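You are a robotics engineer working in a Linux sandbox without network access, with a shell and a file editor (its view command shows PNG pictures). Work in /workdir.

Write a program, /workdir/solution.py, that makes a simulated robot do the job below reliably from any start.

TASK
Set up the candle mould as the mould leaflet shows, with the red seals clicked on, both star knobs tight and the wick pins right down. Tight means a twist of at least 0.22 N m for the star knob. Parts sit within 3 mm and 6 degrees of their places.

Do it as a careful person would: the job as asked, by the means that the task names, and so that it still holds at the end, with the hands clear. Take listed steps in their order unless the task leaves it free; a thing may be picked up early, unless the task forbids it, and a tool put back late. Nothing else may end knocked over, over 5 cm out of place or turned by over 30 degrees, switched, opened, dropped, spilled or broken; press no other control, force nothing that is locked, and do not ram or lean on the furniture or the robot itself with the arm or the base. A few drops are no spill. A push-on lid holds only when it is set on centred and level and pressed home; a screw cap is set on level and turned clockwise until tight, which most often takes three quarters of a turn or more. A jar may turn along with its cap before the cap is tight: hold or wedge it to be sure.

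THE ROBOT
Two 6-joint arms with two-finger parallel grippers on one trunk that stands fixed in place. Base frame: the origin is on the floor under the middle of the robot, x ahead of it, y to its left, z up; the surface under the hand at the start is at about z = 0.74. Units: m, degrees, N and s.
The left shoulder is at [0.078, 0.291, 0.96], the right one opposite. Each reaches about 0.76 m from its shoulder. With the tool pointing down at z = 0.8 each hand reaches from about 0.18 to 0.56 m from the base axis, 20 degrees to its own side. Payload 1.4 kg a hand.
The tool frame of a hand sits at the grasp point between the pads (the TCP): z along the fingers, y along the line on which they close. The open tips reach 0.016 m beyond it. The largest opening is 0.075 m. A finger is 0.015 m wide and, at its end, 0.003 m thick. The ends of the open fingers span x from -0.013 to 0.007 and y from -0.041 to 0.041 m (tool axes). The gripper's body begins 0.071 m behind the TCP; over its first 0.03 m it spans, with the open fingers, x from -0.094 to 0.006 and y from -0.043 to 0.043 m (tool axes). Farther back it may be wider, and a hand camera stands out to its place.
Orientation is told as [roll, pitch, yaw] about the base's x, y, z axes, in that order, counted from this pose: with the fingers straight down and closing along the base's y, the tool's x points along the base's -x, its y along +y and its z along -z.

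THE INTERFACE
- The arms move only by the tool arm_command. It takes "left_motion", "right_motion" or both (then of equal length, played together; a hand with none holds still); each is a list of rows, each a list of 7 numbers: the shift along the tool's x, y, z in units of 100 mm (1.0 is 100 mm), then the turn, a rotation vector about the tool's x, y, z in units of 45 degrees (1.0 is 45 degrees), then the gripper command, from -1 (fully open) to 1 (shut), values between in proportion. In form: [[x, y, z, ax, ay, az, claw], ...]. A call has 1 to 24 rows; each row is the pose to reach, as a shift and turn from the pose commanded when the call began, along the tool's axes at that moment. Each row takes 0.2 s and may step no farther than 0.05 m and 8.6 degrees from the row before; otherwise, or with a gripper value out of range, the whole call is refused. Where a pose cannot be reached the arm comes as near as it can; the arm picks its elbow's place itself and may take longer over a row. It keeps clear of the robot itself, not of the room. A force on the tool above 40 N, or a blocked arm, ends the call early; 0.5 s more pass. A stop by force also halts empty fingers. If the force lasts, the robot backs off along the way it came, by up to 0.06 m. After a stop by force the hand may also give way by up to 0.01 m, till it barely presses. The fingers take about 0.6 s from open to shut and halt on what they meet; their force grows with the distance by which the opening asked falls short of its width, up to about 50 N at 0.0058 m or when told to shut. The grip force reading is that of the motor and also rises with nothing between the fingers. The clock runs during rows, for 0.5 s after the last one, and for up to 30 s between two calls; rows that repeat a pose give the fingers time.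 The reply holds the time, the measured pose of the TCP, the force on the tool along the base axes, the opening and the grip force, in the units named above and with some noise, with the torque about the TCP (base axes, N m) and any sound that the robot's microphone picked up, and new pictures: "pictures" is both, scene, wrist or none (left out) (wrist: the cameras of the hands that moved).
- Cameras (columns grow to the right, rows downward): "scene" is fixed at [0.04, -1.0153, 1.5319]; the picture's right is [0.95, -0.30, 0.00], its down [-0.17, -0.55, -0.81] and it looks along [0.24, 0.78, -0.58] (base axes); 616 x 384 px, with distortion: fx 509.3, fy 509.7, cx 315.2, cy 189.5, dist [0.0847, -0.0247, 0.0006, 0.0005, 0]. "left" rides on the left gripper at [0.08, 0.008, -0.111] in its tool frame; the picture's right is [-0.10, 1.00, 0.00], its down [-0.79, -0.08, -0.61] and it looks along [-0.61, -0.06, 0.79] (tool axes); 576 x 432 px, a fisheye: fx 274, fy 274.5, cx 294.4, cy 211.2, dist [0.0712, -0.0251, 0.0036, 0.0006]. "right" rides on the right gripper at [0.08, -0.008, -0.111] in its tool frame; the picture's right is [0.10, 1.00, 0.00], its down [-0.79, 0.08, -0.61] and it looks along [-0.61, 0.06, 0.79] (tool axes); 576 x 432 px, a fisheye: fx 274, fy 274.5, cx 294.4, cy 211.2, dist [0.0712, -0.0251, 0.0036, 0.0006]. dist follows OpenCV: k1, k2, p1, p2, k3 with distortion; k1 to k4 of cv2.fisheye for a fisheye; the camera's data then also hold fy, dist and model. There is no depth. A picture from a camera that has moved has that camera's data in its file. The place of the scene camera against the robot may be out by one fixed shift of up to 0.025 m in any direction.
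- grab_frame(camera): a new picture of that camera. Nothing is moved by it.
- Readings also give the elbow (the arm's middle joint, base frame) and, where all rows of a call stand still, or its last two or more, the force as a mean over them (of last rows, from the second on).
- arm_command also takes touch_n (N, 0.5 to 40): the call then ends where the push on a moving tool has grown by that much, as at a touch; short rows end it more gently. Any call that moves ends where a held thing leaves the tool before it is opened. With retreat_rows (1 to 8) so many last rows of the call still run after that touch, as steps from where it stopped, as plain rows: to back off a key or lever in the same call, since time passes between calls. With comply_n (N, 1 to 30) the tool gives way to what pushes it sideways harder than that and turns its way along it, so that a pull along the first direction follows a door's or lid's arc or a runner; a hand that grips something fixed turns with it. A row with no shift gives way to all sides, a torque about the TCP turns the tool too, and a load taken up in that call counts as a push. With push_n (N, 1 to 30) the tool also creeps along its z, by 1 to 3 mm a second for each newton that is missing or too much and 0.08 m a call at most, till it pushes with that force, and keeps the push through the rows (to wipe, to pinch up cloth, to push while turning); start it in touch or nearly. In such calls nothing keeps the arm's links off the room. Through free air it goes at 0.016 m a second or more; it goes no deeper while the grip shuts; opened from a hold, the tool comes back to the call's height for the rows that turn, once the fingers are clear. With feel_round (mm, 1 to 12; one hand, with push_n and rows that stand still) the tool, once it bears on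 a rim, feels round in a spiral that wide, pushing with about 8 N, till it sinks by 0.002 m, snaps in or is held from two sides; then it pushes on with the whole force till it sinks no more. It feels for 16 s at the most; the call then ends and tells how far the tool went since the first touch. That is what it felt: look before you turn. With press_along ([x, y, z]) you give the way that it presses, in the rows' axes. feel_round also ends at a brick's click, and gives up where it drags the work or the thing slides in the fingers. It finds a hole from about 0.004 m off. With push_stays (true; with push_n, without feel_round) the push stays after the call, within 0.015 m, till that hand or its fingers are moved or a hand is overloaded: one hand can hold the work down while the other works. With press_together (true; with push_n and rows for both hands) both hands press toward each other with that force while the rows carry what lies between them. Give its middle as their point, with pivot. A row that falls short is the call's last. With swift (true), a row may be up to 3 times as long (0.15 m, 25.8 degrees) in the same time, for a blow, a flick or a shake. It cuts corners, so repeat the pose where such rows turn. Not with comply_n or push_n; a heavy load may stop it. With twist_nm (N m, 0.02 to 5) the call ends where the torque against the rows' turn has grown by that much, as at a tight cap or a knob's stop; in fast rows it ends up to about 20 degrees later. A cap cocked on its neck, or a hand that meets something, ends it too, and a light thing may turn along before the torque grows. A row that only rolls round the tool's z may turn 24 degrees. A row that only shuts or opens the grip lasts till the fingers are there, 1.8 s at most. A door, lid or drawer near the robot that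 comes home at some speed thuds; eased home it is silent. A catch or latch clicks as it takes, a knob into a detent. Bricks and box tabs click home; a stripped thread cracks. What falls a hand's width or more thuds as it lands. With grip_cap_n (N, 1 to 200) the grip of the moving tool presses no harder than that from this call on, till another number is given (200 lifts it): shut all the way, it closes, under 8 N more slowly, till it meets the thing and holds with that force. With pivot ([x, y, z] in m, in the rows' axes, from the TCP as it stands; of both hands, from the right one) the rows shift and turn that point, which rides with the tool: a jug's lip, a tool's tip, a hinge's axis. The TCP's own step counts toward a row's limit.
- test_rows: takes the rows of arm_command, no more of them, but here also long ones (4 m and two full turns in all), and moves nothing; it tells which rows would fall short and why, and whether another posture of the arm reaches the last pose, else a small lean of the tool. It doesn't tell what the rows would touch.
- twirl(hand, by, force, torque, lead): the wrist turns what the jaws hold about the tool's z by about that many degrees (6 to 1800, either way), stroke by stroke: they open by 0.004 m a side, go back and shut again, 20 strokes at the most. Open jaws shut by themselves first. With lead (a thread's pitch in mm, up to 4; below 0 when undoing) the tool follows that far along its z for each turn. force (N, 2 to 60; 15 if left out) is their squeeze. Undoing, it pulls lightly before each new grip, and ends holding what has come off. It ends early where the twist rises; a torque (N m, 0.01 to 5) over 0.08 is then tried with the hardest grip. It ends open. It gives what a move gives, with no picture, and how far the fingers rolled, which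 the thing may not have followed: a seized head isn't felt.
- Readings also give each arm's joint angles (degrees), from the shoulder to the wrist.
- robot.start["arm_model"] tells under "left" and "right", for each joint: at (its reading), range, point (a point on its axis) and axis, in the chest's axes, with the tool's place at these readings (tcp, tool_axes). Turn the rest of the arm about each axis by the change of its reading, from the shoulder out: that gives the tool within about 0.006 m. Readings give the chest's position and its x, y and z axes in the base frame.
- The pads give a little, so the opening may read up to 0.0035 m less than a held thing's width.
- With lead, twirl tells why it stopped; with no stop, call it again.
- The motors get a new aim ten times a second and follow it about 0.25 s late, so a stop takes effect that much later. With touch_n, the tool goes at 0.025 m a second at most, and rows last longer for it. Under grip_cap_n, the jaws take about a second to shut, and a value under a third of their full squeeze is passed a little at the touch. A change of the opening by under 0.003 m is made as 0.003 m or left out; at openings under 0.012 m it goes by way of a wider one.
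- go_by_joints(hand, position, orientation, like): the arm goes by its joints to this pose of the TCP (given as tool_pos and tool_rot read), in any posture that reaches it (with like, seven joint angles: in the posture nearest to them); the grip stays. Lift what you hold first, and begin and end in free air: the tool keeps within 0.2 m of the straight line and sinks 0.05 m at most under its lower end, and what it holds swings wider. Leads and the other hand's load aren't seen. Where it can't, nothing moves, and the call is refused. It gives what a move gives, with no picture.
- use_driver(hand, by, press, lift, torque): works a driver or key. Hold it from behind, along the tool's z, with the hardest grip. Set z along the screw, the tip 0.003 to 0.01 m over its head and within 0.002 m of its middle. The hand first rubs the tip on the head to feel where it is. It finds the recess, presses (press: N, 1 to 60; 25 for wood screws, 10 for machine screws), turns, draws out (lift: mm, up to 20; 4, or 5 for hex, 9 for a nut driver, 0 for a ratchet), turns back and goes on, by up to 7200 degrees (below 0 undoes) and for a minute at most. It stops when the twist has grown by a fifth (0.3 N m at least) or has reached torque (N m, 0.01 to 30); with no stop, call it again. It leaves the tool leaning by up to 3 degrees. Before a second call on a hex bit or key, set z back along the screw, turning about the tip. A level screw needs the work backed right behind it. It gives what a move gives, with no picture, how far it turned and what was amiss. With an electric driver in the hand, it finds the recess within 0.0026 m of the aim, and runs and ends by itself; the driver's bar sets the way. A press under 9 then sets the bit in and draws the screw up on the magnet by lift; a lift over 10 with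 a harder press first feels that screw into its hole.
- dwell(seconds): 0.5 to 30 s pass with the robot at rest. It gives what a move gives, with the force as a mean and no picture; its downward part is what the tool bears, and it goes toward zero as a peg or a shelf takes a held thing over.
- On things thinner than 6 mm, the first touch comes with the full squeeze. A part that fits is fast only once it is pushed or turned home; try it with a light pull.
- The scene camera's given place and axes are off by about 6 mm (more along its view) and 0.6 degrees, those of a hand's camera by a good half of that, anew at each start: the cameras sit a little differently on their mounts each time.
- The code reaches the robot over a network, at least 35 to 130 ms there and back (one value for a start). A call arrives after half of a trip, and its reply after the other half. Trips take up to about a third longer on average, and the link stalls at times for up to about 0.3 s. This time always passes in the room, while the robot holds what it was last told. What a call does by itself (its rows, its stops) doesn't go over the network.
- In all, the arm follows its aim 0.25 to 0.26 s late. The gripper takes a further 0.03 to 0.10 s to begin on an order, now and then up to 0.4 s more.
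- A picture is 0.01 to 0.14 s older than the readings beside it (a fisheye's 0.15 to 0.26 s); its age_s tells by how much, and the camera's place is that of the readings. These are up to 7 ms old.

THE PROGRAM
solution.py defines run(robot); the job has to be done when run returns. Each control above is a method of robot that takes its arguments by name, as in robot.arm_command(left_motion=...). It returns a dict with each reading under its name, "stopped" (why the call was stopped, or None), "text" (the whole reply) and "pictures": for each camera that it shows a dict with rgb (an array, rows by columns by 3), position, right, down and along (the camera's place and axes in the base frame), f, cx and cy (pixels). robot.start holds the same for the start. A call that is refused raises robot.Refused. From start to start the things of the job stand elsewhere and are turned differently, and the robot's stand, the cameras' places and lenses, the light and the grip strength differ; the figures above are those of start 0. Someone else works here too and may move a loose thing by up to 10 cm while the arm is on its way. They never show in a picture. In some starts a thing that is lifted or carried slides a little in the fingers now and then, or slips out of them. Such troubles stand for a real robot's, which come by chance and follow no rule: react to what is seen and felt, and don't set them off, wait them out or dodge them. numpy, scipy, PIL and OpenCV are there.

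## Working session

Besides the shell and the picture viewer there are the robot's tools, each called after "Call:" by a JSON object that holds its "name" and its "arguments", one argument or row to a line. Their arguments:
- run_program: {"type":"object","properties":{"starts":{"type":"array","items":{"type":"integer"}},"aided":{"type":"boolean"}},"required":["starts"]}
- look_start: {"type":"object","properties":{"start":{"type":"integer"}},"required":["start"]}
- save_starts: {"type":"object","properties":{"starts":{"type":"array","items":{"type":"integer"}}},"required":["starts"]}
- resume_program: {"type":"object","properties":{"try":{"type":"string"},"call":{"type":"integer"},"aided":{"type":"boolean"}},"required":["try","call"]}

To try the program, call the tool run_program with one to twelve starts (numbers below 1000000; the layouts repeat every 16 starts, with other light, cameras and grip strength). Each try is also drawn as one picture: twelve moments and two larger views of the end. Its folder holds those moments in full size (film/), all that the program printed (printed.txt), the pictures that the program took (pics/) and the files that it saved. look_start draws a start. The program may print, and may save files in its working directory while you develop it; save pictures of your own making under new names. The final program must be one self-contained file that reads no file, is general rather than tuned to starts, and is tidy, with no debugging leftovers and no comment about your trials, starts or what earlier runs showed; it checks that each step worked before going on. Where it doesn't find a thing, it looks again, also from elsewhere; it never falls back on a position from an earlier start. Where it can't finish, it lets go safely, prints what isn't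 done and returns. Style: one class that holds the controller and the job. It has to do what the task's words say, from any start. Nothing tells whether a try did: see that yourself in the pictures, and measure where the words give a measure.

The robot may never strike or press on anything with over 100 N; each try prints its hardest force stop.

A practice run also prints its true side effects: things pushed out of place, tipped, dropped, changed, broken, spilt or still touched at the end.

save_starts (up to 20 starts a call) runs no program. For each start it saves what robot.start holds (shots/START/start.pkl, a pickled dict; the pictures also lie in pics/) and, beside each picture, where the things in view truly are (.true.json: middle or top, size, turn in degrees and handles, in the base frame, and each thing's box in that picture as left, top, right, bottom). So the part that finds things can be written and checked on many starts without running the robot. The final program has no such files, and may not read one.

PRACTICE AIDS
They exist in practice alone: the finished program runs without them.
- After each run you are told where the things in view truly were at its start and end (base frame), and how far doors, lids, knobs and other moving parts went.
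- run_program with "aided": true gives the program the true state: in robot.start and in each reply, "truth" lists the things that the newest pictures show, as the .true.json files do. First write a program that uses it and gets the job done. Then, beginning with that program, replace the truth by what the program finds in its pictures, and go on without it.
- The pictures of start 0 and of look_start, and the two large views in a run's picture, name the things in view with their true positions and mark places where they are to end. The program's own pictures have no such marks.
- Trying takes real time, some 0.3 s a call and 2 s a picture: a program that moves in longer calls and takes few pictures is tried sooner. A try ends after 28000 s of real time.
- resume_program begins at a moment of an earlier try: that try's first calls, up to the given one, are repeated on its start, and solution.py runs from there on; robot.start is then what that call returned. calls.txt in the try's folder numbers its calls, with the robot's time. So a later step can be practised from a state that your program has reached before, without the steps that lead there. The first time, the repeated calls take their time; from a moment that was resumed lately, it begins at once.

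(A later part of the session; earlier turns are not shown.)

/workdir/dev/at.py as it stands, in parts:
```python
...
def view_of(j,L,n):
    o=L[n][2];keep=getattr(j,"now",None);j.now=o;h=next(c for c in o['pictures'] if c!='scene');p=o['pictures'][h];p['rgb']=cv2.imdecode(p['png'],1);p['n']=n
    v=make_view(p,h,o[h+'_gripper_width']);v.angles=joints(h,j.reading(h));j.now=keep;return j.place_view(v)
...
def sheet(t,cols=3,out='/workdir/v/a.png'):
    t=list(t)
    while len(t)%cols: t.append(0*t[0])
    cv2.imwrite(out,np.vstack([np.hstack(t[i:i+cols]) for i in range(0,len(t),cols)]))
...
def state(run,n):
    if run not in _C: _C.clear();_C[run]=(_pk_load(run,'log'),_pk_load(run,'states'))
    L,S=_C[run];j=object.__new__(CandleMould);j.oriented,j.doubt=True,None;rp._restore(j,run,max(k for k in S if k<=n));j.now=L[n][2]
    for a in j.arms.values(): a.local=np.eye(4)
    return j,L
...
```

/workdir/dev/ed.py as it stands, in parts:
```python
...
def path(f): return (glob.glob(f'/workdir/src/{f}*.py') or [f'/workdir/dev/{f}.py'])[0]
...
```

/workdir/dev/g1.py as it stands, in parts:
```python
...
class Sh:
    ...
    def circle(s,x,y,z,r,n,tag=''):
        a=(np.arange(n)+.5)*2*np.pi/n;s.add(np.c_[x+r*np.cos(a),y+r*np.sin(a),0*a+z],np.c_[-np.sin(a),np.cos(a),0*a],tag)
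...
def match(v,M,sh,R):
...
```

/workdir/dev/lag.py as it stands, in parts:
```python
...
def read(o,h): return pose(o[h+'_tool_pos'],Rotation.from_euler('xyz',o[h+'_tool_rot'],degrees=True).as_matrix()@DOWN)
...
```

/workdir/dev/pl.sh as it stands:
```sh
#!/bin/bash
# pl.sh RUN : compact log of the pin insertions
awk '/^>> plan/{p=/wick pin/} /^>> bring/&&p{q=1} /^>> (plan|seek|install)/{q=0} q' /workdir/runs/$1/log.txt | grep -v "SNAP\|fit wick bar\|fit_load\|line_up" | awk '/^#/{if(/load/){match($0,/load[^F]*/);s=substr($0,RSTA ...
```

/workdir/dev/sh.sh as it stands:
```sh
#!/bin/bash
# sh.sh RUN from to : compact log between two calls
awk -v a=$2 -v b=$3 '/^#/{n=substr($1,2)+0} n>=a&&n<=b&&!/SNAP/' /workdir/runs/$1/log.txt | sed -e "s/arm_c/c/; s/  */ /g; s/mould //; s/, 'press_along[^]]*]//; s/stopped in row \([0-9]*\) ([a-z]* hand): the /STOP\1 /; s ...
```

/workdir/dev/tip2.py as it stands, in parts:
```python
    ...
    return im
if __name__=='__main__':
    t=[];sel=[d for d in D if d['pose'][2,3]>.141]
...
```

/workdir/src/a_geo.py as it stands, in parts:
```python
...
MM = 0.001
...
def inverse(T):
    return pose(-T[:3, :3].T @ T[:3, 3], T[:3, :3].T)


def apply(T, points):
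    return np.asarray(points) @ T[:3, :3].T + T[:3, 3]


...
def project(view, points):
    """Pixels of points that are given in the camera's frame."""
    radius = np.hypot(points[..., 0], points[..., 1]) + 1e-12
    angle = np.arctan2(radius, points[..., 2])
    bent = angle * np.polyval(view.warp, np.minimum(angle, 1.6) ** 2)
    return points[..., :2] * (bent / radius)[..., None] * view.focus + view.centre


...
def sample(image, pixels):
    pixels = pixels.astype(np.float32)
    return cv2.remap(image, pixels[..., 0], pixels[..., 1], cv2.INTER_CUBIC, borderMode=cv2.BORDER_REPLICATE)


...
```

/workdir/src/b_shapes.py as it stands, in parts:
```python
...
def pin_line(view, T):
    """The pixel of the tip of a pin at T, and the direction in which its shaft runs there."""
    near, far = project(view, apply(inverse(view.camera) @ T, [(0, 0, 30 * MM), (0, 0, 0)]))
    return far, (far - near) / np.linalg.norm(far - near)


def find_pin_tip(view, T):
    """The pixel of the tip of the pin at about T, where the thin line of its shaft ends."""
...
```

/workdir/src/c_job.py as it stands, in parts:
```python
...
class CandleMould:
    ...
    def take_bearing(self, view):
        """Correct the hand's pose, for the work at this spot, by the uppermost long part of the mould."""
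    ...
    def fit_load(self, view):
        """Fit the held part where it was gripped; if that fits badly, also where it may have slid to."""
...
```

```bash
cd /workdir && ls -l --time-style=full-iso runs/031_start*/log.txt | awk '{print $7,$9}'; dev/pl.sh 031_start67 | head -70 | cut -c1-200
```

```text
10:58:58.120570342 runs/031_start61/log.txt
07:13:48.756934409 runs/031_start62/log.txt
08:54:22.515540156 runs/031_start63/log.txt
07:56:07.147221286 runs/031_start64/log.txt
07:27:19.987245516 runs/031_start65/log.txt
07:16:53.722831137 runs/031_start66/log.txt
08:02:29.525680124 runs/031_start67/log.txt
07:12:52.555145470 runs/031_start68/log.txt
07:13:42.911380668 runs/031_start69/log.txt
07:12:30.529318826 runs/031_start70/log.txt
07:12:48.698494697 runs/031_start71/log.txt
08:55:58.172229825 runs/031_start72/log.txt

>> bring right
!! bring the wick pin has turned in the fingers
!! fit_part the wick pin has turned in the fingers
!! install the wick pin has turned in the fingers
>> put_down right
>> landing right
   plan landing cost 345 right 87 [-100 1 20][90 19 0] [-100 4 21][90 31 -0]
#500 [-99.4 -88.2 -48.6][-36.9 36.7 84.3]  true tilt 73 foot -6
#501 [-100.2 -88.4 -75.6][-37.0 37.0 84.3]  true tilt 86 foot -7
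#502 [-100.0 -88.3 -75.6][-37.0 36.9 84.4]  true tilt 86 foot -7
>> release right
>> bring right
!! bring the wick pin has turned in the fingers
!! fit_part the wick pin has turned in the fingers
!! install the wick pin has turned in the fingers
>> put_down right
>> landing right
   plan landing cost 348 right 87 [-49 -201 22][-30 20 0] [-47 -202 22][-30 31 0]
#529 [-128.0 -158.1 -48.3][11.2 46.5 -27.3]  true tilt 73 foot -6
#530 [-128.5 -158.0 -75.7][11.2 46.2 -27.5]  true tilt 86 foot -6
#531 [-128.8 -157.9 -75.5][11.3 46.3 -27.5]  true tilt 86 foot -6
>> release right
>> bring right
!! bring the wick pin has turned in the fingers
!! fit_part the wick pin has turned in the fingers
!! turn_over the wick pin has turned in the fingers
>> put_down right
>> landing right
   plan landing cost 310 right 87 [-0 201 21][150 35 0] [0 200 21][150 31 0]
#565 [97.0 143.1 22.4][-84.8 23.1 127.3] S true tilt 88 foot 56
#566 [97.1 143.7 16.1][-84.5 23.4 127.5] S true tilt 88 foot 50
>> release right
>> bring right
!! bring the wick pin has turned in the fingers
!! fit_part the wick pin has turned in the fingers
!! turn_over the wick pin has turned in the fingers
>> put_down right
>> landing right
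   plan landing cost 266 right 87 [-100 1 21][90 34 -0] [-100 0 21][90 31 -0]
#604 [-101.0 -119.9 4.1][-67.0 67.4 69.8]  true tilt 88 foot -6
#605 [-101.0 -120.0 4.1][-67.0 67.4 69.8]  true tilt 88 foot -6
>> release right
>> bring right
!! bring the wick pin has turned in the fingers
!! fit_part the wick pin has turned in the fingers
!! turn_over the wick pin has turned in the fingers
>> put_down right
>> landing right
   plan landing cost 308 right 87 [-99 -202 21][-30 36 -0] [-100 -201 21][-30 31 0]
#639 [-195.5 -142.4 -38.2][18.2 65.3 -27.2]  true tilt 87 foot -8
#640 [-195.8 -142.7 -38.2][18.1 65.3 -27.2]  true tilt 87 foot -8
>> release right
>> bring right
!! bring the wick pin has turned in the fingers
!! fit_part the wick pin has turned in the fingers
!! turn_over the wick pin has turned in the fingers
>> put_down right
>> landing right
   plan landing cost 268 right 87 [-49 -201 21][-60 34 0] [-50 -201 21][-60 31 0]
#673 [-108.7 -94.4 4.4][45.2 78.4 -48.3] S true tilt 88 foot -6
#674 [-107.4 -94.4 4.8][45.5 78.5 -48.3] S true tilt 88 foot -5
>> release right
>> bring right
!! bring the wick pin has turned in the fingers
!! fit_part the wick pin has turned in the fingers
!! turn_over the wick pin has turned in the fingers
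>> put_down right
>> landing right
   plan landing cost 308 right 87 [-100 54 26][90 34 0] [-100 53 26][90 31 -0]
```

```bash
cd /workdir && grep -n "^>> plan wick pin" runs/031_start67/log.txt | head -2; dev/sh.sh 031_start67 478 503 170
```

```text
1463:>> plan wick pin
1577:>> plan wick pin
#478 1040s r c1P [-0.5 -3.6 153.4] [90 -0 0] load[-0.5 -0.3 136.7][-0.2 0.2 0.1] F [0 1 0] [0.00 0.02 -0.03] w17.0 53N 
 true wick bar [1 -1 142] -90.0 0 foot 136
 fit pouring plate v[478] s0.83/137 b-0.4 [0.9 -1.0 93.9][0.0 0.0 -0.3] d [0.9 -1.0 -0.6] [0.0 0.0 -0.3]
 fit pouring plate v[478] s0.83/137 b-0.4 [0.9 -1.0 93.8][0.0 0.0 -0.3] d [0.9 -1.0 -0.7] [0.0 0.0 -0.3]
>> fit_load
 fit wick bar v[478] s0.91/127 b0.0 [-0.4 -0.3 136.7][-0.1 0.3 0.0] d [-0.1 0.9 0.8] [-0.1 0.0 -0.0]
 fit wick bar v[478] s0.91/127 b0.0 [-0.4 -0.3 136.7][-0.1 0.3 0.0] d [-0.1 0.9 0.8] [-0.1 0.0 -0.0]
 lined [-0.4 -0.3 136.7][-0.1 0.3 0.0]
#479 1042s r c7 {'touch_n': 5} [-0.3 -3.6 148.2] [90 -0 -0] load[-0.3 -0.3 131.5][-0.1 -0.0 0.1] F [-2 -0 -2] [0.02 -0.01 0.00] w17.0 54N STOP4 force on the tool changed 
 true wick bar [1 -1 137] -90.0 0 foot 131
#480 1044s r c5 {'touch_n': 5} [-0.0 -3.7 137.4] [90 -0 -0] load[0.0 -0.4 120.7][-0.1 -0.1 0.1] F [-1 0 0] [-0.03 0.01 -0.02] w17.0 53N STOP5 force on the tool changed by
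 true wick bar [1 -1 126] -90.0 0 foot 120
#481 1045s r c6 {'push_n': 7} [0.1 -4.0 136.8] [90 -0 -0] load[0.1 -0.7 120.1][-0.1 -0.0 0.0] F [-1 1 7] [0.05 0.07 -0.05] w17.0 53N 
 true wick bar [1 -1 126] -90.0 0 foot 120
>> release right
#482 1047s r c2 [0.9 -4.4 135.9] [90 -0 -0] F [-1 0 1] [-0.04 0.00 -0.04] w36.0 0N 
#483 1048s r c3 [1.6 -4.8 159.0] [90 -0 -0] F [0 0 -1] [-0.01 -0.02 -0.04] w36.0 0N 
>> check right wick bar
#484 1049s r c1P [1.6 -4.7 159.0] [90 -0 -0] F [0 0 -1] [0.00 -0.01 -0.01] w36.0 0N 
 fit pouring plate v[484] s0.88/184 b-0.5 [0.8 -0.9 93.9][0.1 -0.0 -0.3] d [0.8 -0.9 -0.6] [0.1 -0.0 -0.3]
 fit pouring plate v[484] s0.88/185 b-0.5 [0.8 -0.8 93.8][0.1 0.0 -0.4] d [0.8 -0.8 -0.7] [0.1 0.0 -0.4]
 fit wick bar v[484] s0.83/189 b0.0 [-0.3 -0.3 120.8][-0.2 0.0 0.2] d [-0.3 -0.3 1.1] [-0.2 0.0 0.2]
>> install wick pin
>> plan wick pin
 plan cost 16 right tilt 15 from [103 -114] to [0 -30]
>> take
#485 1054s r c20 [96.8 -115.6 173.1] [6 -15 0] F [-4 -0 -0] [0.04 -0.02 0.01] w36.0 0N 
#486 1056s r c2 [96.6 -115.2 173.0] [5 -15 0] F [1 1 1] [-0.02 0.05 0.03] w32.0 0N 
#487 1056s r c1P [96.6 -115.2 172.9] [5 -15 0] F [-0 1 1] [0.02 0.02 0.03] w32.0 0N 
 fit wick pin v[487] s0.97/100 b0.8 [103.7 -113.2 5.4][0.7 0.0 5.0] d [-0.0 2.0 -0.6] [0.7 0.1 -0.0]
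#488 1057s r c1 [97.4 -115.1 164.6] [5 -15 0] F [-0 -0 1] [0.01 0.01 -0.02] w32.0 0N 
#489 1058s r c1P [97.4 -115.1 164.5] [5 -15 0] F [-0 1 0] [-0.01 0.06 0.01] w32.0 0N 
 fit wick pin v[489] s0.91/100 b0.7 [103.7 -113.1 5.6][0.7 0.1 5.0] d [-0.1 1.4 -0.4] [0.7 0.1 -0.0]
#490 1059s r c1 [97.5 -114.9 163.0] [5 -15 0] F [-3 -2 -1] [0.00 -0.02 0.03] w32.0 0N 
#491 1061s r c5 {'touch_n': 12} [99.1 -115.0 141.8] [5 -15 0] F [2 1 0] [0.02 0.05 0.02] w32.0 0N 
#492 1062s r c3 [98.9 -114.4 136.9] [5 -15 0] F [-2 0 1] [-0.01 0.02 0.01] w32.0 0N 
#493 1063s r c2 {'grip_cap_n': 60} [98.8 -114.7 136.3] [5 -15 0] F [-2 -1 -1] [0.03 -0.01 0.02] w12.6 53N 
#494 1066s r c10 [99.3 -114.2 188.1] [5 -15 0] load[104.1 -114.2 57.8][-0.0 0.1 5.0] F [2 -1 -1] [-0.04 -0.01 0.00] w12.6 53N 
 true wick pin [103 -114 121] -89.0 2 foot 56
#495 1066s r c1P [99.3 -114.1 188.0] [5 -15 0] load[104.1 -114.1 57.7][-0.0 0.1 5.0] F [0 1 -0] [-0.05 -0.01 -0.02] w12.6 53N 
 true wick pin [104 -114 122] -89.0 2 foot 57
>> fit_load
 fit wick pin v[495] s0.86/91 b0.6 [107.5 -110.9 56.9][1.3 -1.2 4.7] d [3.4 3.2 -0.8] [1.3 -1.3 -0.3]
 fit wick pin v[495] s0.87/91 b0.6 [107.7 -110.9 56.8][1.3 -1.3 4.7] d [3.5 3.2 -0.8] [1.3 -1.3 -0.3]
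>> fit_part right
>> bring right
#496 1069s r c10 [-9.5 -45.9 278.0] [30 -13 -1] load[-4.9 -44.2 146.6][-0.3 0.3 29.2] F [0 1 -0] [-0.02 0.08 0.00] w12.6 53N 
 true wick pin [-7 -46 212] -65.0 3 foot 147
>> line_up right
#497 1070s r c1P [-9.5 -45.9 277.9] [30 -13 -1] load[-4.9 -44.2 146.5][-0.3 0.3 29.2] F [2 0 1] [-0.01 0.01 -0.04] w12.6 53N 
 true wick pin [-7 -46 212] -65.0 3 foot 147
 fit wick bar v[497] s0.84/246 b-0.2 [0.7 -0.4 119.6][-0.0 -0.1 -0.0] d [0.7 -0.4 -0.1] [-0.0 -0.1 -0.0]
 fit wick bar v[497] s0.84/246 b-0.2 [0.7 -0.3 119.6][-0.0 -0.2 -0.0] d [0.7 -0.3 -0.1] [-0.0 -0.2 -0.0]
>> fit_load
 fit wick pin v[497] s0.94/91 b1.0 [-5.8 -44.3 146.4][-0.4 0.6 29.3] d [1.7 4.0 -1.2] [1.5 -0.6 -0.3]
 fit wick pin v[497] s0.94/91 b1.0 [-5.8 -44.3 146.5][-0.4 0.6 29.3] d [1.6 4.0 -1.2] [1.5 -0.5 -0.3]
!! line_up the wick pin has turned in the fingers
!! bring the wick pin has turned in the fingers
!! fit_part the wick pin has turned in the fingers
!! install the wick pin has turned in the fingers
>> put_down right
>> landing right
 plan landing cost 345 right 87 [-100 1 20][90 19 0] [-100 4 21][90 31 -0]
#498 1075s r c17 [-99.8 -1.4 116.7] [90 19 -0] load[-100.0 -90.9 22.4][-36.9 36.8 84.0] F [-2 -1 0] [0.01 -0.01 0.00] w12.6 53N 
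 true wick pin [-100 -34 60] -4.0 35 foot 3
#499 1076s r c2 {'grip_cap_n': 12} [-100.4 -1.5 116.0] [90 19 -0] load[-100.5 -91.0 21.7][-36.9 36.8 84.1] F [-0 2 0] [-0.03 -0.01 -0.05] w13.1 13N 
 true wick pin [-100 -34 59] -4.0 35 foot 2
#500 1082s r c24 {'touch_n': 4} [-99.6 1.2 45.8] [90 19 -0] load[-99.4 -88.2 -48.6][-36.9 36.7 84.3] F [-0 -1 2] [-0.05 0.02 -0.02] w13.2 14N 
 true wick pin [-99 -53 20] -2.0 73 foot -6
#501 1084s r c9 {'touch_n': 4} [-100.1 1.3 18.5] [90 19 -0] load[-100.2 -88.4 -75.6][-37.0 37.0 84.3] F [-1 -1 1] [-0.08 0.02 -0.04] w13.2 14N 
 true wick pin [-99 -56 6] 0.0 86 foot -7
#502 1085s r c1 {'touch_n': 4} [-100.1 1.4 18.5] [90 19 -0] load[-100.0 -88.3 -75.6][-37.0 36.9 84.4] F [-1 -0 2] [-0.08 0.02 0.00] w13.2 14N 
 true wick pin [-99 -56 6] 0.0 86 foot -7
>> release right
#503 1086s r c2 [-100.0 1.9 18.0] [90 19 -0] F [-1 -1 1] [-0.04 0.00 -0.01] w32.2 0N 
```

```bash
cd /workdir && cat dev/at.py && cat > dev/u1.py <<'E'
import sys;sys.path.insert(0,'/workdir/dev')
from at import *
import re,glob,pickle
# gather tip-spot views (first line_up picture after '>> bring' or after a failed attempt) of the pins
out=[]
for f in sorted(glob.glob('/workdir/runs/03[01]_*/log.txt')):
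    run=f.split('/')[-2]; pin=False; ns=[]; lines=open(f).read().split('\n'); snap=None
    for i,l in enumerate(lines):
        if l.startswith('>> plan'): pin='wick pin' in l
        if l.startswith('   SNAP'): snap=int(l.split()[1])
        m=re.match(r'#(\d+) .*arm_c\d+P.*load\[(\S+) (\S+) (\S+)\]',l)
        if pin and m and 141<float(m[4])<152 and abs(float(m[2]))<25 and abs(float(m[3]))<60:
            tr=next((x for x in lines[i+1:i+3] if 'true wick pin' in x),'')
            ns.append((int(m[1]),tr))
    out.append((run,ns)); print(run,len(ns),[n for n,_ in ns][:8])
pickle.dump(out,open('/workdir/dev/u1.pkl','wb'))
E
python3 dev/u1.py
```

```text
# at(run, n): job state from the last snapshot before call n, and the view of call n
import sys;sys.path.insert(0,'/workdir/dev')
from rp import *
import rp
_C={}
def at(run,n,snap=None):
    if run not in _C: _C[run]=(_pk_load(run,'log'),_pk_load(run,'states'))
    L,S=_C[run];j=object.__new__(CandleMould);rp._restore(j,run,snap or max(k for k in S if k<=n));j.now=L[n][2]
    return j,view_of(j,L,n)
def _pk_load(run,f):
    import pickle;return pickle.load(open(f'/workdir/runs/{run}/{f}.pkl','rb'))
def view_of(j,L,n):
    o=L[n][2];keep=getattr(j,"now",None);j.now=o;h=next(c for c in o['pictures'] if c!='scene');p=o['pictures'][h];p['rgb']=cv2.imdecode(p['png'],1);p['n']=n
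    v=make_view(p,h,o[h+'_gripper_width']);v.angles=joints(h,j.reading(h));j.now=keep;return j.place_view(v)
def log_of(run): return _C[run][0]
def ov(v,shape,r,others=(),size=400): return overlay(Record(views=[v],shape=shape,r=r,others=others),0,size)
def sheet(t,cols=3,out='/workdir/v/a.png'):
    t=list(t)
    while len(t)%cols: t.append(0*t[0])
    cv2.imwrite(out,np.vstack([np.hstack(t[i:i+cols]) for i in range(0,len(t),cols)]))
six=rp._six
def state(run,n):
    if run not in _C: _C.clear();_C[run]=(_pk_load(run,'log'),_pk_load(run,'states'))
    L,S=_C[run];j=object.__new__(CandleMould);j.oriented,j.doubt=True,None;rp._restore(j,run,max(k for k in S if k<=n));j.now=L[n][2]
    for a in j.arms.values(): a.local=np.eye(4)
    return j,L
def pics_after(L,n,k=3):
    ns=[i for i in range(n,len(L)) if L[i][2].get('pictures')];ns=[i for i in ns if i+1 not in ns];return ns[:k]
def true_of(L,n,name):
    b=[q for o in L for q in (o[2].get('truth') or []) if q['name']=='mould base'][0]
    return [(np.round((np.array(q['centre'])-[*b['centre'][:2],.74])*1e3).tolist(),q['yaw'],q['tilt']) for q in L[n][2].get('truth') or [] if name in q['name']]
030_start52 8 [383, 385, 399, 407, 421, 433, 441, 478]
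031_start61 106 [410, 438, 440, 450, 488, 490, 525, 527]
031_start62 4 [457, 459, 497, 499]
031_start63 69 [429, 457, 459, 504, 540, 541, 576, 610]
031_start64 46 [422, 450, 518, 520, 558, 560, 562, 601]
031_start65 2 [480, 507]
031_start66 4 [424, 426, 465, 466]
031_start67 26 [497, 526, 561, 601, 636, 670, 704, 740]
031_start68 5 [418, 420, 456, 458, 468]
031_start69 5 [407, 409, 423, 459, 461]
031_start70 4 [447, 448, 479, 481]
031_start71 4 [426, 428, 477, 479]
031_start72 60 [426, 454, 498, 533, 570, 572, 614, 616]
```

```bash
cd /workdir && cat > dev/u2.py <<'E'
import sys;sys.path.insert(0,'/workdir/dev')
from at import *
import pickle
out=pickle.load(open('/workdir/dev/u1.pkl','rb')); D=[]
for run,ns in out:
    for n,tr in ns[:10]:
        try:
            j,L=state(run,n);h=next(c for c in L[n][2]['pictures'] if c!='scene');v=view_of(j,L,n);a=j.arms[h]
            j.take_bearing(v); v.held=[]; found=j.fit_load(v)
        except Exception as e: print(run,n,e); continue
        truth=[q for q in L[n][2].get('truth') or [] if 'wick pin' in q['name'] or 'wick bar' in q['name']]
        D.append(Record(run=run,n=n,v=Record(**{k:x for k,x in vars(v).items() if k!='held'}),T=found.pose,score=found.score,truth=truth,tr=tr))
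pickle.dump(D,open('/workdir/dev/u2.pkl','wb'));print(len(D))
E
time python3 dev/u2.py
cat > dev/u3.py <<'E'
import sys;sys.path.insert(0,'/workdir/dev')
from at import *
import pickle
D=pickle.load(open('/workdir/dev/u2.pkl','rb'));t=[];seen={}
for d in D:
    seen[d.run]=seen.get(d.run,0)+1
    if seen[d.run]>2: continue
    v=d.v;far,along=pin_line(v,d.T);tip=find_pin_tip(v,d.T);c=np.int32(far)-(25,25);k=4
    im=cv2.resize(v.rgb[c[1]:c[1]+75,c[0]:c[0]+50,::-1],None,fx=k,fy=k,interpolation=cv2.INTER_CUBIC)
    for p,col in ((far,(255,255,0)),(tip,(0,0,255))): cv2.circle(im,tuple(np.int32((p-c+.5)*k)),2,col,-1)
    cv2.putText(im,d.run[-2:]+' '+str(d.n),(4,14),0,.5,(0,255,255),1);t.append(im)
sheet(t[:24],8)
E
python3 dev/u3.py
```

```text
86
real	0m16.557s
user	0m11.720s
sys	0m2.608s
```

View /workdir/v/a.png

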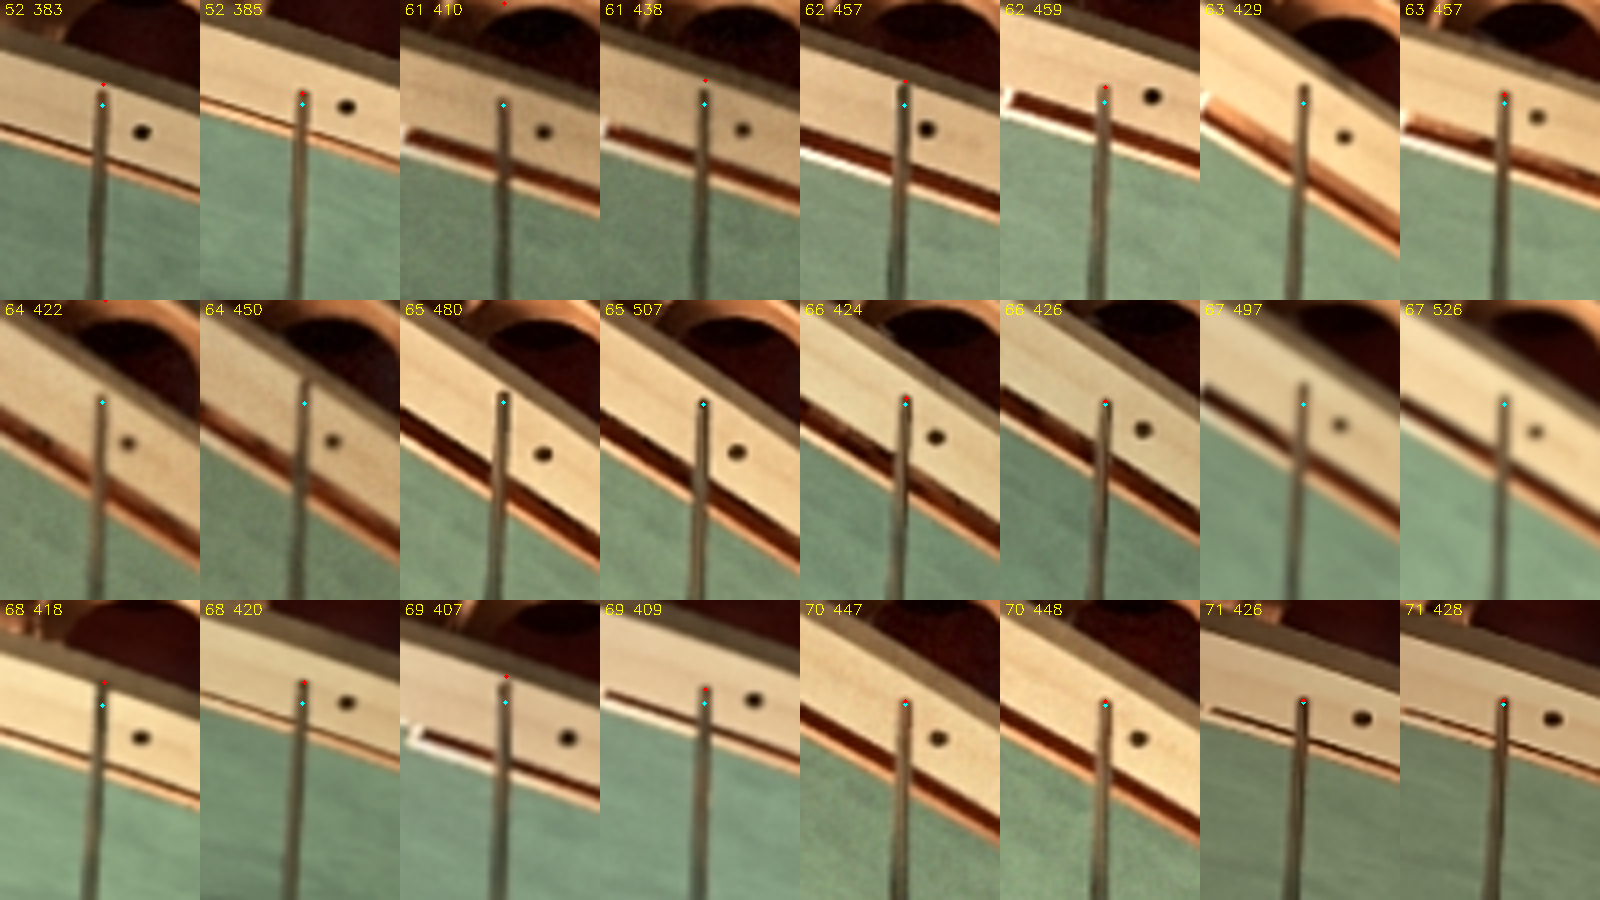

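```bash
cd /workdir && cat > dev/u3.py <<'E'
import sys;sys.path.insert(0,'/workdir/dev')
from at import *
import pickle
def find2(view, T, dbg=False):
    far, along = pin_line(view, T)
    across = np.array([-along[1], along[0]])
    bar = project(view, apply(inverse(view.camera), T[:3, 3] + MM * Y)) - far
    side = 3.3 * (across + np.clip(bar @ along / (bar @ across), -1.5, 1.5) * along)
    steps = np.arange(-26, 24, 0.25)
    line = far + steps[:, None] * along + np.array([-1, 0, 1])[:, None, None] * side
    left, middle, right = np.sqrt(np.maximum(sample(view.colour, line), 0))
    ridge = np.linalg.norm(middle - np.clip(middle, np.minimum(left, right), np.maximum(left, right)), axis=1)
    end = 9 + np.cumsum(np.clip(ridge / 0.08 - 1, -1, 1))[12:-12].argmax()
    change = np.diff(middle[end - 8:end + 9], axis=0) @ (middle[end + 6] - middle[end - 6])
    weights = np.maximum(change - change.max() / 3, 1e-9)
    r= far + (weights @ (steps[end - 8:end + 8] + 0.125) / weights.sum() - 0.6) * along
    return (r,ridge,steps) if dbg else r
if __name__=='__main__':
  D=pickle.load(open('/workdir/dev/u2.pkl','rb'));t=[];seen={}
  for d in D[int(sys.argv[1]):int(sys.argv[2])]:
    v=d.v;far,along=pin_line(v,d.T);tip,ridge,steps=find2(v,d.T,True);c=np.int32(far)-(16,22);k=4
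    im=cv2.resize(v.rgb[c[1]:c[1]+46,c[0]:c[0]+34,::-1],None,fx=k,fy=k,interpolation=cv2.INTER_CUBIC)
    for p,col in ((far,(255,255,0)),(tip,(0,0,255))): cv2.circle(im,tuple(np.int32((p-c+.5)*k)),2,col,-1)
    cv2.polylines(im,[np.int32(np.c_[ridge*80,((far+steps[:,None]*along)[:,1]-c[1]+.5)*k])],False,(255,255,255))
    cv2.putText(im,d.run[-2:]+' '+str(d.n),(50,14),0,.5,(0,255,255),1);t.append(im)
  sheet(t,11)
E
python3 dev/u3.py 0 44; cp v/a.png v/b.png; python3 dev/u3.py 44 88
```

```text
(no output)
```

View /workdir/v/b.png

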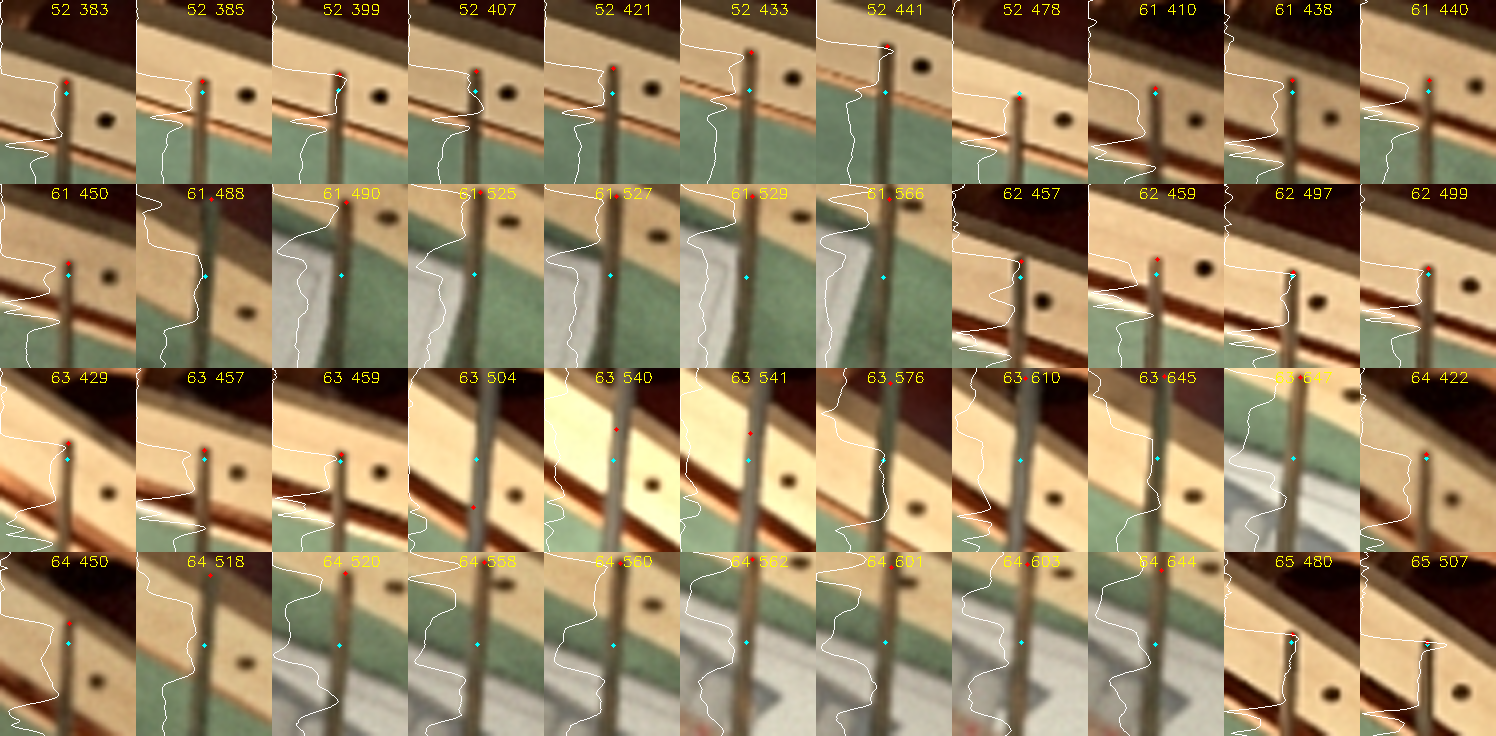

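View /workdir/v/a.png

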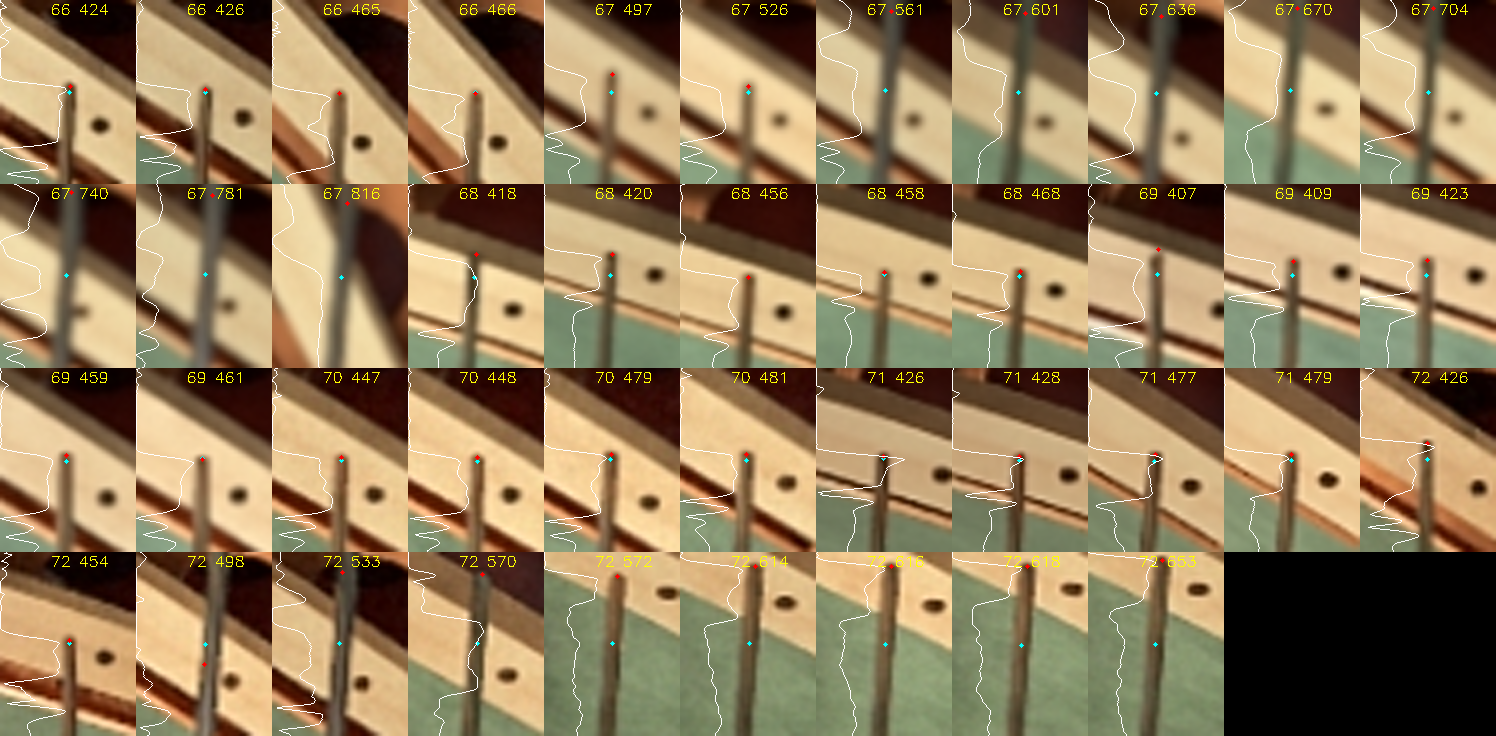

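```bash
cd /workdir && dev/sh.sh 031_start67 540 562 190 | grep -v "fit wick bar\|fit_load\|fit pouring\|true wick bar"
```

```text
#540 1160s r c1P [-63.5 -214.4 209.6] [50 0 0] F [1 -0 0] [0.01 0.01 0.04] w74.8 0N 
>> review
 fit wick pin v[536, 540, 538] s0.12/205 b-0.4 [108.8 -160.5 9.5][-0.1 -0.4 1.0] d [6.0 0.9 2.4] [-0.0 0.0 -0.0]
 fit wick pin v[536, 538, 540] s0.07/179 b-0.0 [105.3 -113.0 6.6][-0.1 -0.4 1.0] d [3.4 1.3 -0.5] [-0.0 -0.0 -0.0]
 fit wick pin v[536, 538, 540] s0.06/42 b-0.0 [0.1 29.9 20.3][-0.0 -0.0 0.0] d [0.1 -0.1 -0.0] [-0.0 -0.0 0.0]
 fit wick pin v[536, 538, 540] s0.11/95 b0.1 [-1.3 -31.8 19.1][-0.0 -0.0 0.0] d [-1.3 -1.8 -1.2] [-0.0 -0.0 0.0]
 fit wick pin v[540, 538, 536] s0.52/353 b0.5 [-139.7 -143.9 -50.1][17.2 59.4 -28.7] d [-11.0 14.0 25.4] [7.9 11.6 -3.1]
 fit wick pin v[540, 538, 536] s0.21/362 b0.4 [-62.2 -80.9 -2.2][62.2 68.3 -67.4] d [-10.2 -1.2 -3.6] [-1.5 -0.0 5.2]
 fit wick pin v[540, 538, 536] s0.19/375 b0.4 [-86.5 -85.3 0.4][53.7 73.6 -57.6] d [-13.7 -3.8 -1.1] [-0.9 -0.1 7.6]
 fit wick pin v[540, 538, 536] s0.26/372 b0.6 [-108.5 -94.4 3.6][46.0 78.1 -48.5] d [-15.5 -7.4 2.2] [0.1 0.2 8.9]
 fit wick pin v[540, 538, 536] s0.34/372 b0.4 [-134.9 -114.0 1.8][34.2 81.2 -36.8] d [-23.0 -18.2 0.3] [-0.8 -0.4 14.2]
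 fit wick pin v[540, 538, 536] s0.45/373 b0.2 [-147.4 -129.1 -5.1][26.4 80.8 -29.7] d [-18.4 -21.4 -6.5] [-2.4 -2.3 13.6]
 fit wick pin v[540, 538, 536] s0.75/373 b0.2 [-153.5 -138.7 -6.3][22.3 81.4 -25.4] d [-9.7 -16.1 -7.7] [-2.2 -2.7 9.1]
 fit wick pin v[540, 538, 536] s0.89/385 b0.2 [-155.1 -140.6 2.4][22.7 85.7 -23.6] d [0.7 -0.9 0.9] [0.4 0.7 0.3]
 fit wick pin v[540, 538, 536] s0.66/384 b0.3 [-156.7 -143.6 1.8][21.2 85.5 -22.1] d [7.9 15.0 0.3] [0.2 0.3 -7.8]
 fit wick pin v[540, 538, 536] s0.58/385 b0.3 [-157.5 -145.1 1.3][20.7 85.3 -21.5] d [12.5 33.6 -0.2] [0.2 0.0 -17.1]
 fit wick pin v[540, 538, 536] s0.33/384 b0.3 [-167.3 -168.9 8.0][11.7 89.1 -11.6] d [4.6 30.6 6.5] [0.4 2.7 -14.8]
 fit wick pin v[540, 538, 536] s0.23/384 b0.4 [-170.9 -205.4 4.4][-1.6 88.4 1.7] d [-0.9 15.0 3.0] [-0.1 1.5 -7.9]
 fit wick pin v[540, 538, 536] s0.22/386 b0.4 [-166.8 -231.3 1.7][-11.2 87.1 11.7] d [-2.2 9.3 0.3] [-0.1 0.6 -5.3]
 fit wick pin v[540, 538, 536] s0.18/372 b0.2 [-159.1 -251.4 -4.2][-18.7 83.3 20.6] d [-3.3 8.1 -5.6] [1.1 -2.0 -4.6]
 fit wick pin v[540, 538, 536] s0.17/372 b0.3 [-147.9 -269.5 -6.5][-25.9 81.2 28.8] d [-4.1 7.0 -8.0] [1.8 -2.3 -4.6]
 fit wick pin v[540, 538, 536] s0.25/376 b0.9 [-120.8 -294.2 -15.0][-38.1 74.1 44.7] d [8.3 -2.8 -16.4] [4.9 -4.0 4.3]
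 fit wick pin v[540, 538, 536] s0.23/374 b1.2 [-105.2 -304.8 -10.8][-45.5 73.8 51.8] d [6.7 -1.5 -12.2] [3.7 -1.7 3.5]
 fit wick pin v[540, 538, 536] s0.22/372 b0.7 [-88.9 -311.0 -12.4][-50.9 71.0 57.9] d [4.1 1.2 -13.9] [4.1 -1.5 1.3]
 fit wick pin v[540, 538, 536] s0.19/372 b-0.0 [-67.0 -316.6 -3.2][-60.0 69.4 64.9] d [5.9 1.0 -4.7] [1.5 -0.3 1.6]
 fit wick pin v[540, 538, 536] s0.18/361 b0.1 [-35.2 -317.7 -3.2][-70.7 62.7 76.4] d [16.8 1.7 -4.6] [1.5 0.0 6.7]
 fit wick pin v[540, 538, 536] s0.22/361 b0.2 [-15.6 -313.4 -2.5][-77.4 58.0 83.4] d [15.6 4.2 -3.9] [1.3 0.2 6.2]
 fit wick pin v[540, 538, 536] s0.24/362 b0.3 [5.8 -304.6 -0.0][-85.8 51.9 91.3] d [16.8 7.5 -1.5] [0.5 0.2 7.6]
 fit wick pin v[540, 538, 536] s0.29/359 b0.1 [38.2 -280.2 11.0][-104.6 40.5 101.4] d [30.3 23.2 9.6] [-3.9 -2.9 17.9]
 fit wick pin v[540, 538, 536] s0.32/351 b0.4 [48.3 -266.6 -4.5][-102.0 31.0 112.4] d [23.3 24.7 -6.0] [1.9 1.8 16.0]
 fit wick pin v[540, 538, 536] s0.35/350 b0.3 [50.4 -263.1 -5.0][-102.9 29.4 113.9] d [10.6 13.5 -6.5] [1.8 2.2 8.0]
 fit wick pin v[540, 538, 536] s0.36/350 b0.4 [53.7 -257.7 -4.0][-105.2 27.2 115.6] d [1.9 1.8 -5.4] [1.2 2.1 1.0]
 fit wick pin v[540, 538, 536] s0.35/350 b0.4 [56.2 -253.6 -0.7][-108.4 25.8 115.7] d [-4.4 -13.1 -2.2] [0.2 0.7 -6.7]
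 fit wick pin v[540, 538, 536] s0.34/350 b0.4 [58.1 -249.9 -0.5][-109.7 24.2 116.9] d [-8.0 -29.5 -2.0] [0.1 0.6 -14.7]
 fit wick pin v[540, 538, 536] s0.33/350 b0.3 [59.0 -247.8 0.3][-110.8 23.4 117.3] d [-8.8 -48.3 -1.2] [-0.1 0.3 -23.6]
 fit wick pin v[540, 538, 536] s0.17/352 b0.4 [68.0 -209.8 -0.7][-120.2 5.0 129.4] d [2.0 -31.1 -2.1] [-0.2 1.2 -14.6]
 fit wick pin v[540, 538, 536] s0.19/353 b0.5 [65.4 -176.6 -2.3][114.9 12.0 -126.1] d [4.8 -18.1 -3.7] [-0.7 2.2 -8.0]
 fit wick pin v[540, 538, 536] s0.20/350 b-0.0 [57.5 -155.2 -3.7][108.3 22.1 -119.5] d [5.8 -15.5 -5.1] [-1.3 2.3 -6.8]
 fit wick pin v[540, 538, 536] s0.18/350 b-0.3 [42.2 -128.4 -6.7][99.7 34.3 -109.4] d [2.4 -5.9 -8.2] [-1.6 1.8 -1.8]
 fit wick pin v[540, 538, 536] s0.21/364 b-0.5 [24.8 -109.6 -5.2][93.5 44.3 -99.7] d [-0.2 -1.8 -6.6] [-0.4 0.5 0.6]
 fit wick pin v[540, 538, 536] s0.27/354 b-0.8 [12.4 -101.7 -4.2][88.5 48.6 -95.1] d [4.5 -5.9 -5.6] [-1.0 0.6 -2.4]
 fit wick pin v[540, 538, 536] s0.21/331 b-0.6 [-3.6 -93.1 -2.8][83.0 53.8 -89.0] d [7.4 -6.1 -4.2] [-1.0 0.3 -4.0]
 fit wick pin v[540, 538, 536] s0.24/326 b0.2 [-32.9 -83.2 -10.1][70.4 60.0 -79.3] d [-1.7 -1.6 -11.6] [-3.8 0.6 1.0]
 plan found True [-100 -0 11] slant 83 az 90
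 plan found True [-51 -200 7] slant 88 az -30
>> turn_over wick pin
>> pick_fallen wick pin
 plan pick_fallen cost 91 right 0 [-100 3 21][90 35 0]
>> take
#541 1166s r c10 [-99.8 2.3 176.7] [86 29 -8] F [-2 -1 -0] [-0.04 0.02 0.01] w74.8 0N 
#542 1169s r c2 [-99.4 2.0 176.6] [86 29 -8] F [0 1 0] [0.01 -0.01 0.01] w33.0 0N 
#543 1170s r c1P [-99.4 2.0 176.6] [86 29 -8] F [1 2 0] [-0.02 0.01 0.01] w33.0 0N 
 fit wick pin v[543] s0.88/128 b-0.2 [-99.4 -120.9 1.9][-67.5 67.0 70.8] d [-0.3 -0.9 0.4] [-0.2 -0.0 0.1]
#544 1173s r c9 [-100.9 2.0 49.0] [90 35 -0] F [0 -1 1] [-0.01 -0.03 0.04] w33.0 0N 
#545 1174s r c1P [-100.9 2.0 49.0] [90 35 -0] F [-1 -1 1] [-0.04 -0.02 0.01] w33.0 0N 
 fit wick pin v[545] s0.85/115 b0.4 [-99.0 -120.8 -1.7][-66.4 65.7 71.7] d [0.4 0.0 -3.2] [1.4 0.0 0.2]
#546 1174s r c1 [-100.9 1.5 45.8] [91 35 -0] F [0 2 -1] [-0.04 0.00 -0.02] w33.0 0N 
#547 1176s r c5 {'touch_n': 12} [-99.6 1.9 24.4] [90 35 -0] F [-1 -2 1] [0.00 -0.01 -0.01] w33.0 0N 
#548 1177s r c2 [-100.2 1.5 20.4] [91 35 -0] F [-1 -1 0] [0.02 -0.02 0.01] w33.0 0N 
#549 1178s r c2 {'grip_cap_n': 60} [-100.2 1.4 20.0] [91 35 -0] F [-2 -2 0] [-0.02 0.01 0.00] w12.6 53N 
#550 1181s r c10 [-99.9 2.3 70.9] [91 35 -0] load[-98.6 -120.0 52.1][-67.5 66.6 71.1] F [0 0 -1] [0.03 -0.06 0.00] w12.6 53N 
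 true wick pin [-99 -55 55] 0.0 87 foot 44
>> landing right
 plan landing cost 5 right 0 [-56 139 123][60 -52 0] [-54 143 130][60 -15 0]
>> swivel right
#551 1187s r c24 [-55.2 137.8 234.5] [60 -51 -0] load[-49.4 147.6 111.2][-0.3 0.3 59.9] F [-0 0 2] [-0.03 0.02 -0.03] w12.6 53N 
 true wick pin [-50 148 176] -38.0 1 foot 112
#552 1188s r c3 [-54.2 138.2 143.7] [60 -52 -0] load[-48.5 148.2 20.4][-0.1 0.3 60.0] F [0 0 2] [-0.04 0.02 -0.02] w12.6 53N 
 true wick pin [-49 148 85] -38.0 0 foot 20
#553 1189s r c2 {'grip_cap_n': 12} [-54.8 137.8 142.7] [60 -52 0] load[-49.2 147.9 19.4][-0.0 0.3 60.0] F [1 -1 0] [-0.04 0.03 -0.02] w13.2 13N 
 true wick pin [-49 148 85] -38.0 0 foot 20
#554 1192s r c8 {'touch_n': 4} [-55.3 140.7 122.2] [60 -52 -0] load[-48.9 151.8 -0.9][0.2 -0.3 60.1] F [-0 -0 2] [-0.10 0.08 -0.04] w13.2 14N 
 true wick pin [-48 150 65] -38.0 1 foot 0
#555 1192s r c1 {'touch_n': 4} [-55.4 140.7 122.2] [60 -52 -0] load[-49.2 151.8 -0.9][0.2 -0.2 60.2] F [-1 -1 2] [-0.09 0.06 0.01] w13.2 13N 
 true wick pin [-48 150 65] -38.0 0 foot 0
#556 1194s r c5 {'push_n': 3} [-54.7 141.6 119.4] [60 -16 0] load[-87.0 87.4 12.9][-18.6 33.1 58.0] F [-2 -4 -0] [0.03 0.00 0.01] w13.2 13N 
 true wick pin [-67 119 66] -37.0 37 foot 9
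#557 1195s r c2 {'grip_cap_n': 60} [-54.8 142.3 120.3] [60 -15 0] load[-86.8 87.7 13.8][-18.8 33.0 58.0] F [-2 -2 -0] [0.01 0.04 0.03] w12.6 53N 
 true wick pin [-67 120 67] -37.0 37 foot 10
#558 1197s r c5 [-54.8 143.0 143.5] [60 -15 0] load[-51.2 150.0 13.6][0.2 0.1 60.3] F [0 -1 -2] [0.00 -0.01 0.03] w12.6 53N 
 true wick pin [-67 120 89] -37.0 37 foot 33
#559 1198s r c1P [-54.7 143.0 143.6] [60 -15 0] load[-51.1 150.0 13.7][0.2 0.1 60.3] F [-0 0 -1] [0.02 0.00 0.00] w12.6 53N 
 true wick pin [-67 120 90] -37.0 37 foot 33
 fit wick pin v[559] s0.64/87 b0.2 [-54.8 149.4 15.5][0.5 2.2 60.0] d [-3.7 -0.6 1.8] [-0.7 1.9 -0.3]
 fit wick pin v[559] s0.64/87 b0.2 [-54.8 149.3 15.5][0.5 2.2 60.0] d [-3.7 -0.7 1.8] [-0.7 1.9 -0.3]
>> fit_part right
>> bring right
#560 1201s r c13 [-15.2 12.2 274.3] [31 -16 -2] load[-7.9 15.4 146.3][-0.5 0.4 30.2] F [2 0 1] [0.00 0.03 0.03] w12.6 53N 
 true wick pin [-35 -2 220] -66.0 36 foot 163
>> line_up right
#561 1202s r c1P [-15.3 12.2 274.3] [31 -16 -2] load[-8.0 15.4 146.3][-0.5 0.4 30.2] F [1 1 1] [0.03 0.00 -0.01] w12.6 53N 
 true wick pin [-35 -2 220] -66.0 36 foot 163
 fit wick pin v[561] s0.69/89 b0.2 [-9.2 15.7 146.4][-0.5 0.6 30.3] d [-3.9 1.3 1.5] [0.3 2.1 -0.3]
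 fit wick pin v[561] s0.77/89 b0.1 [-9.7 15.5 146.7][-0.5 0.8 30.2] d [-4.4 1.1 1.8] [0.2 2.3 -0.3]
!! line_up the wick pin has turned in the fingers
!! bring the wick pin has turned in the fingers
!! fit_part the wick pin has turned in the fingers
!! turn_over the wick pin has turned in the fingers
>> put_down right
>> landing right
 plan landing cost 310 right 87 [-0 201 21][150 35 0] [0 200 21][150 31 0]
#562 1208s r c24 [7.5 169.9 222.9] [130 29 -14] load[93.7 107.6 156.0][-74.8 15.4 113.7] F [-2 -4 -0] [0.02 0.03 -0.01] w12.6 53N 
 true wick pin [52 134 204] 46.0 83 foot 187
```

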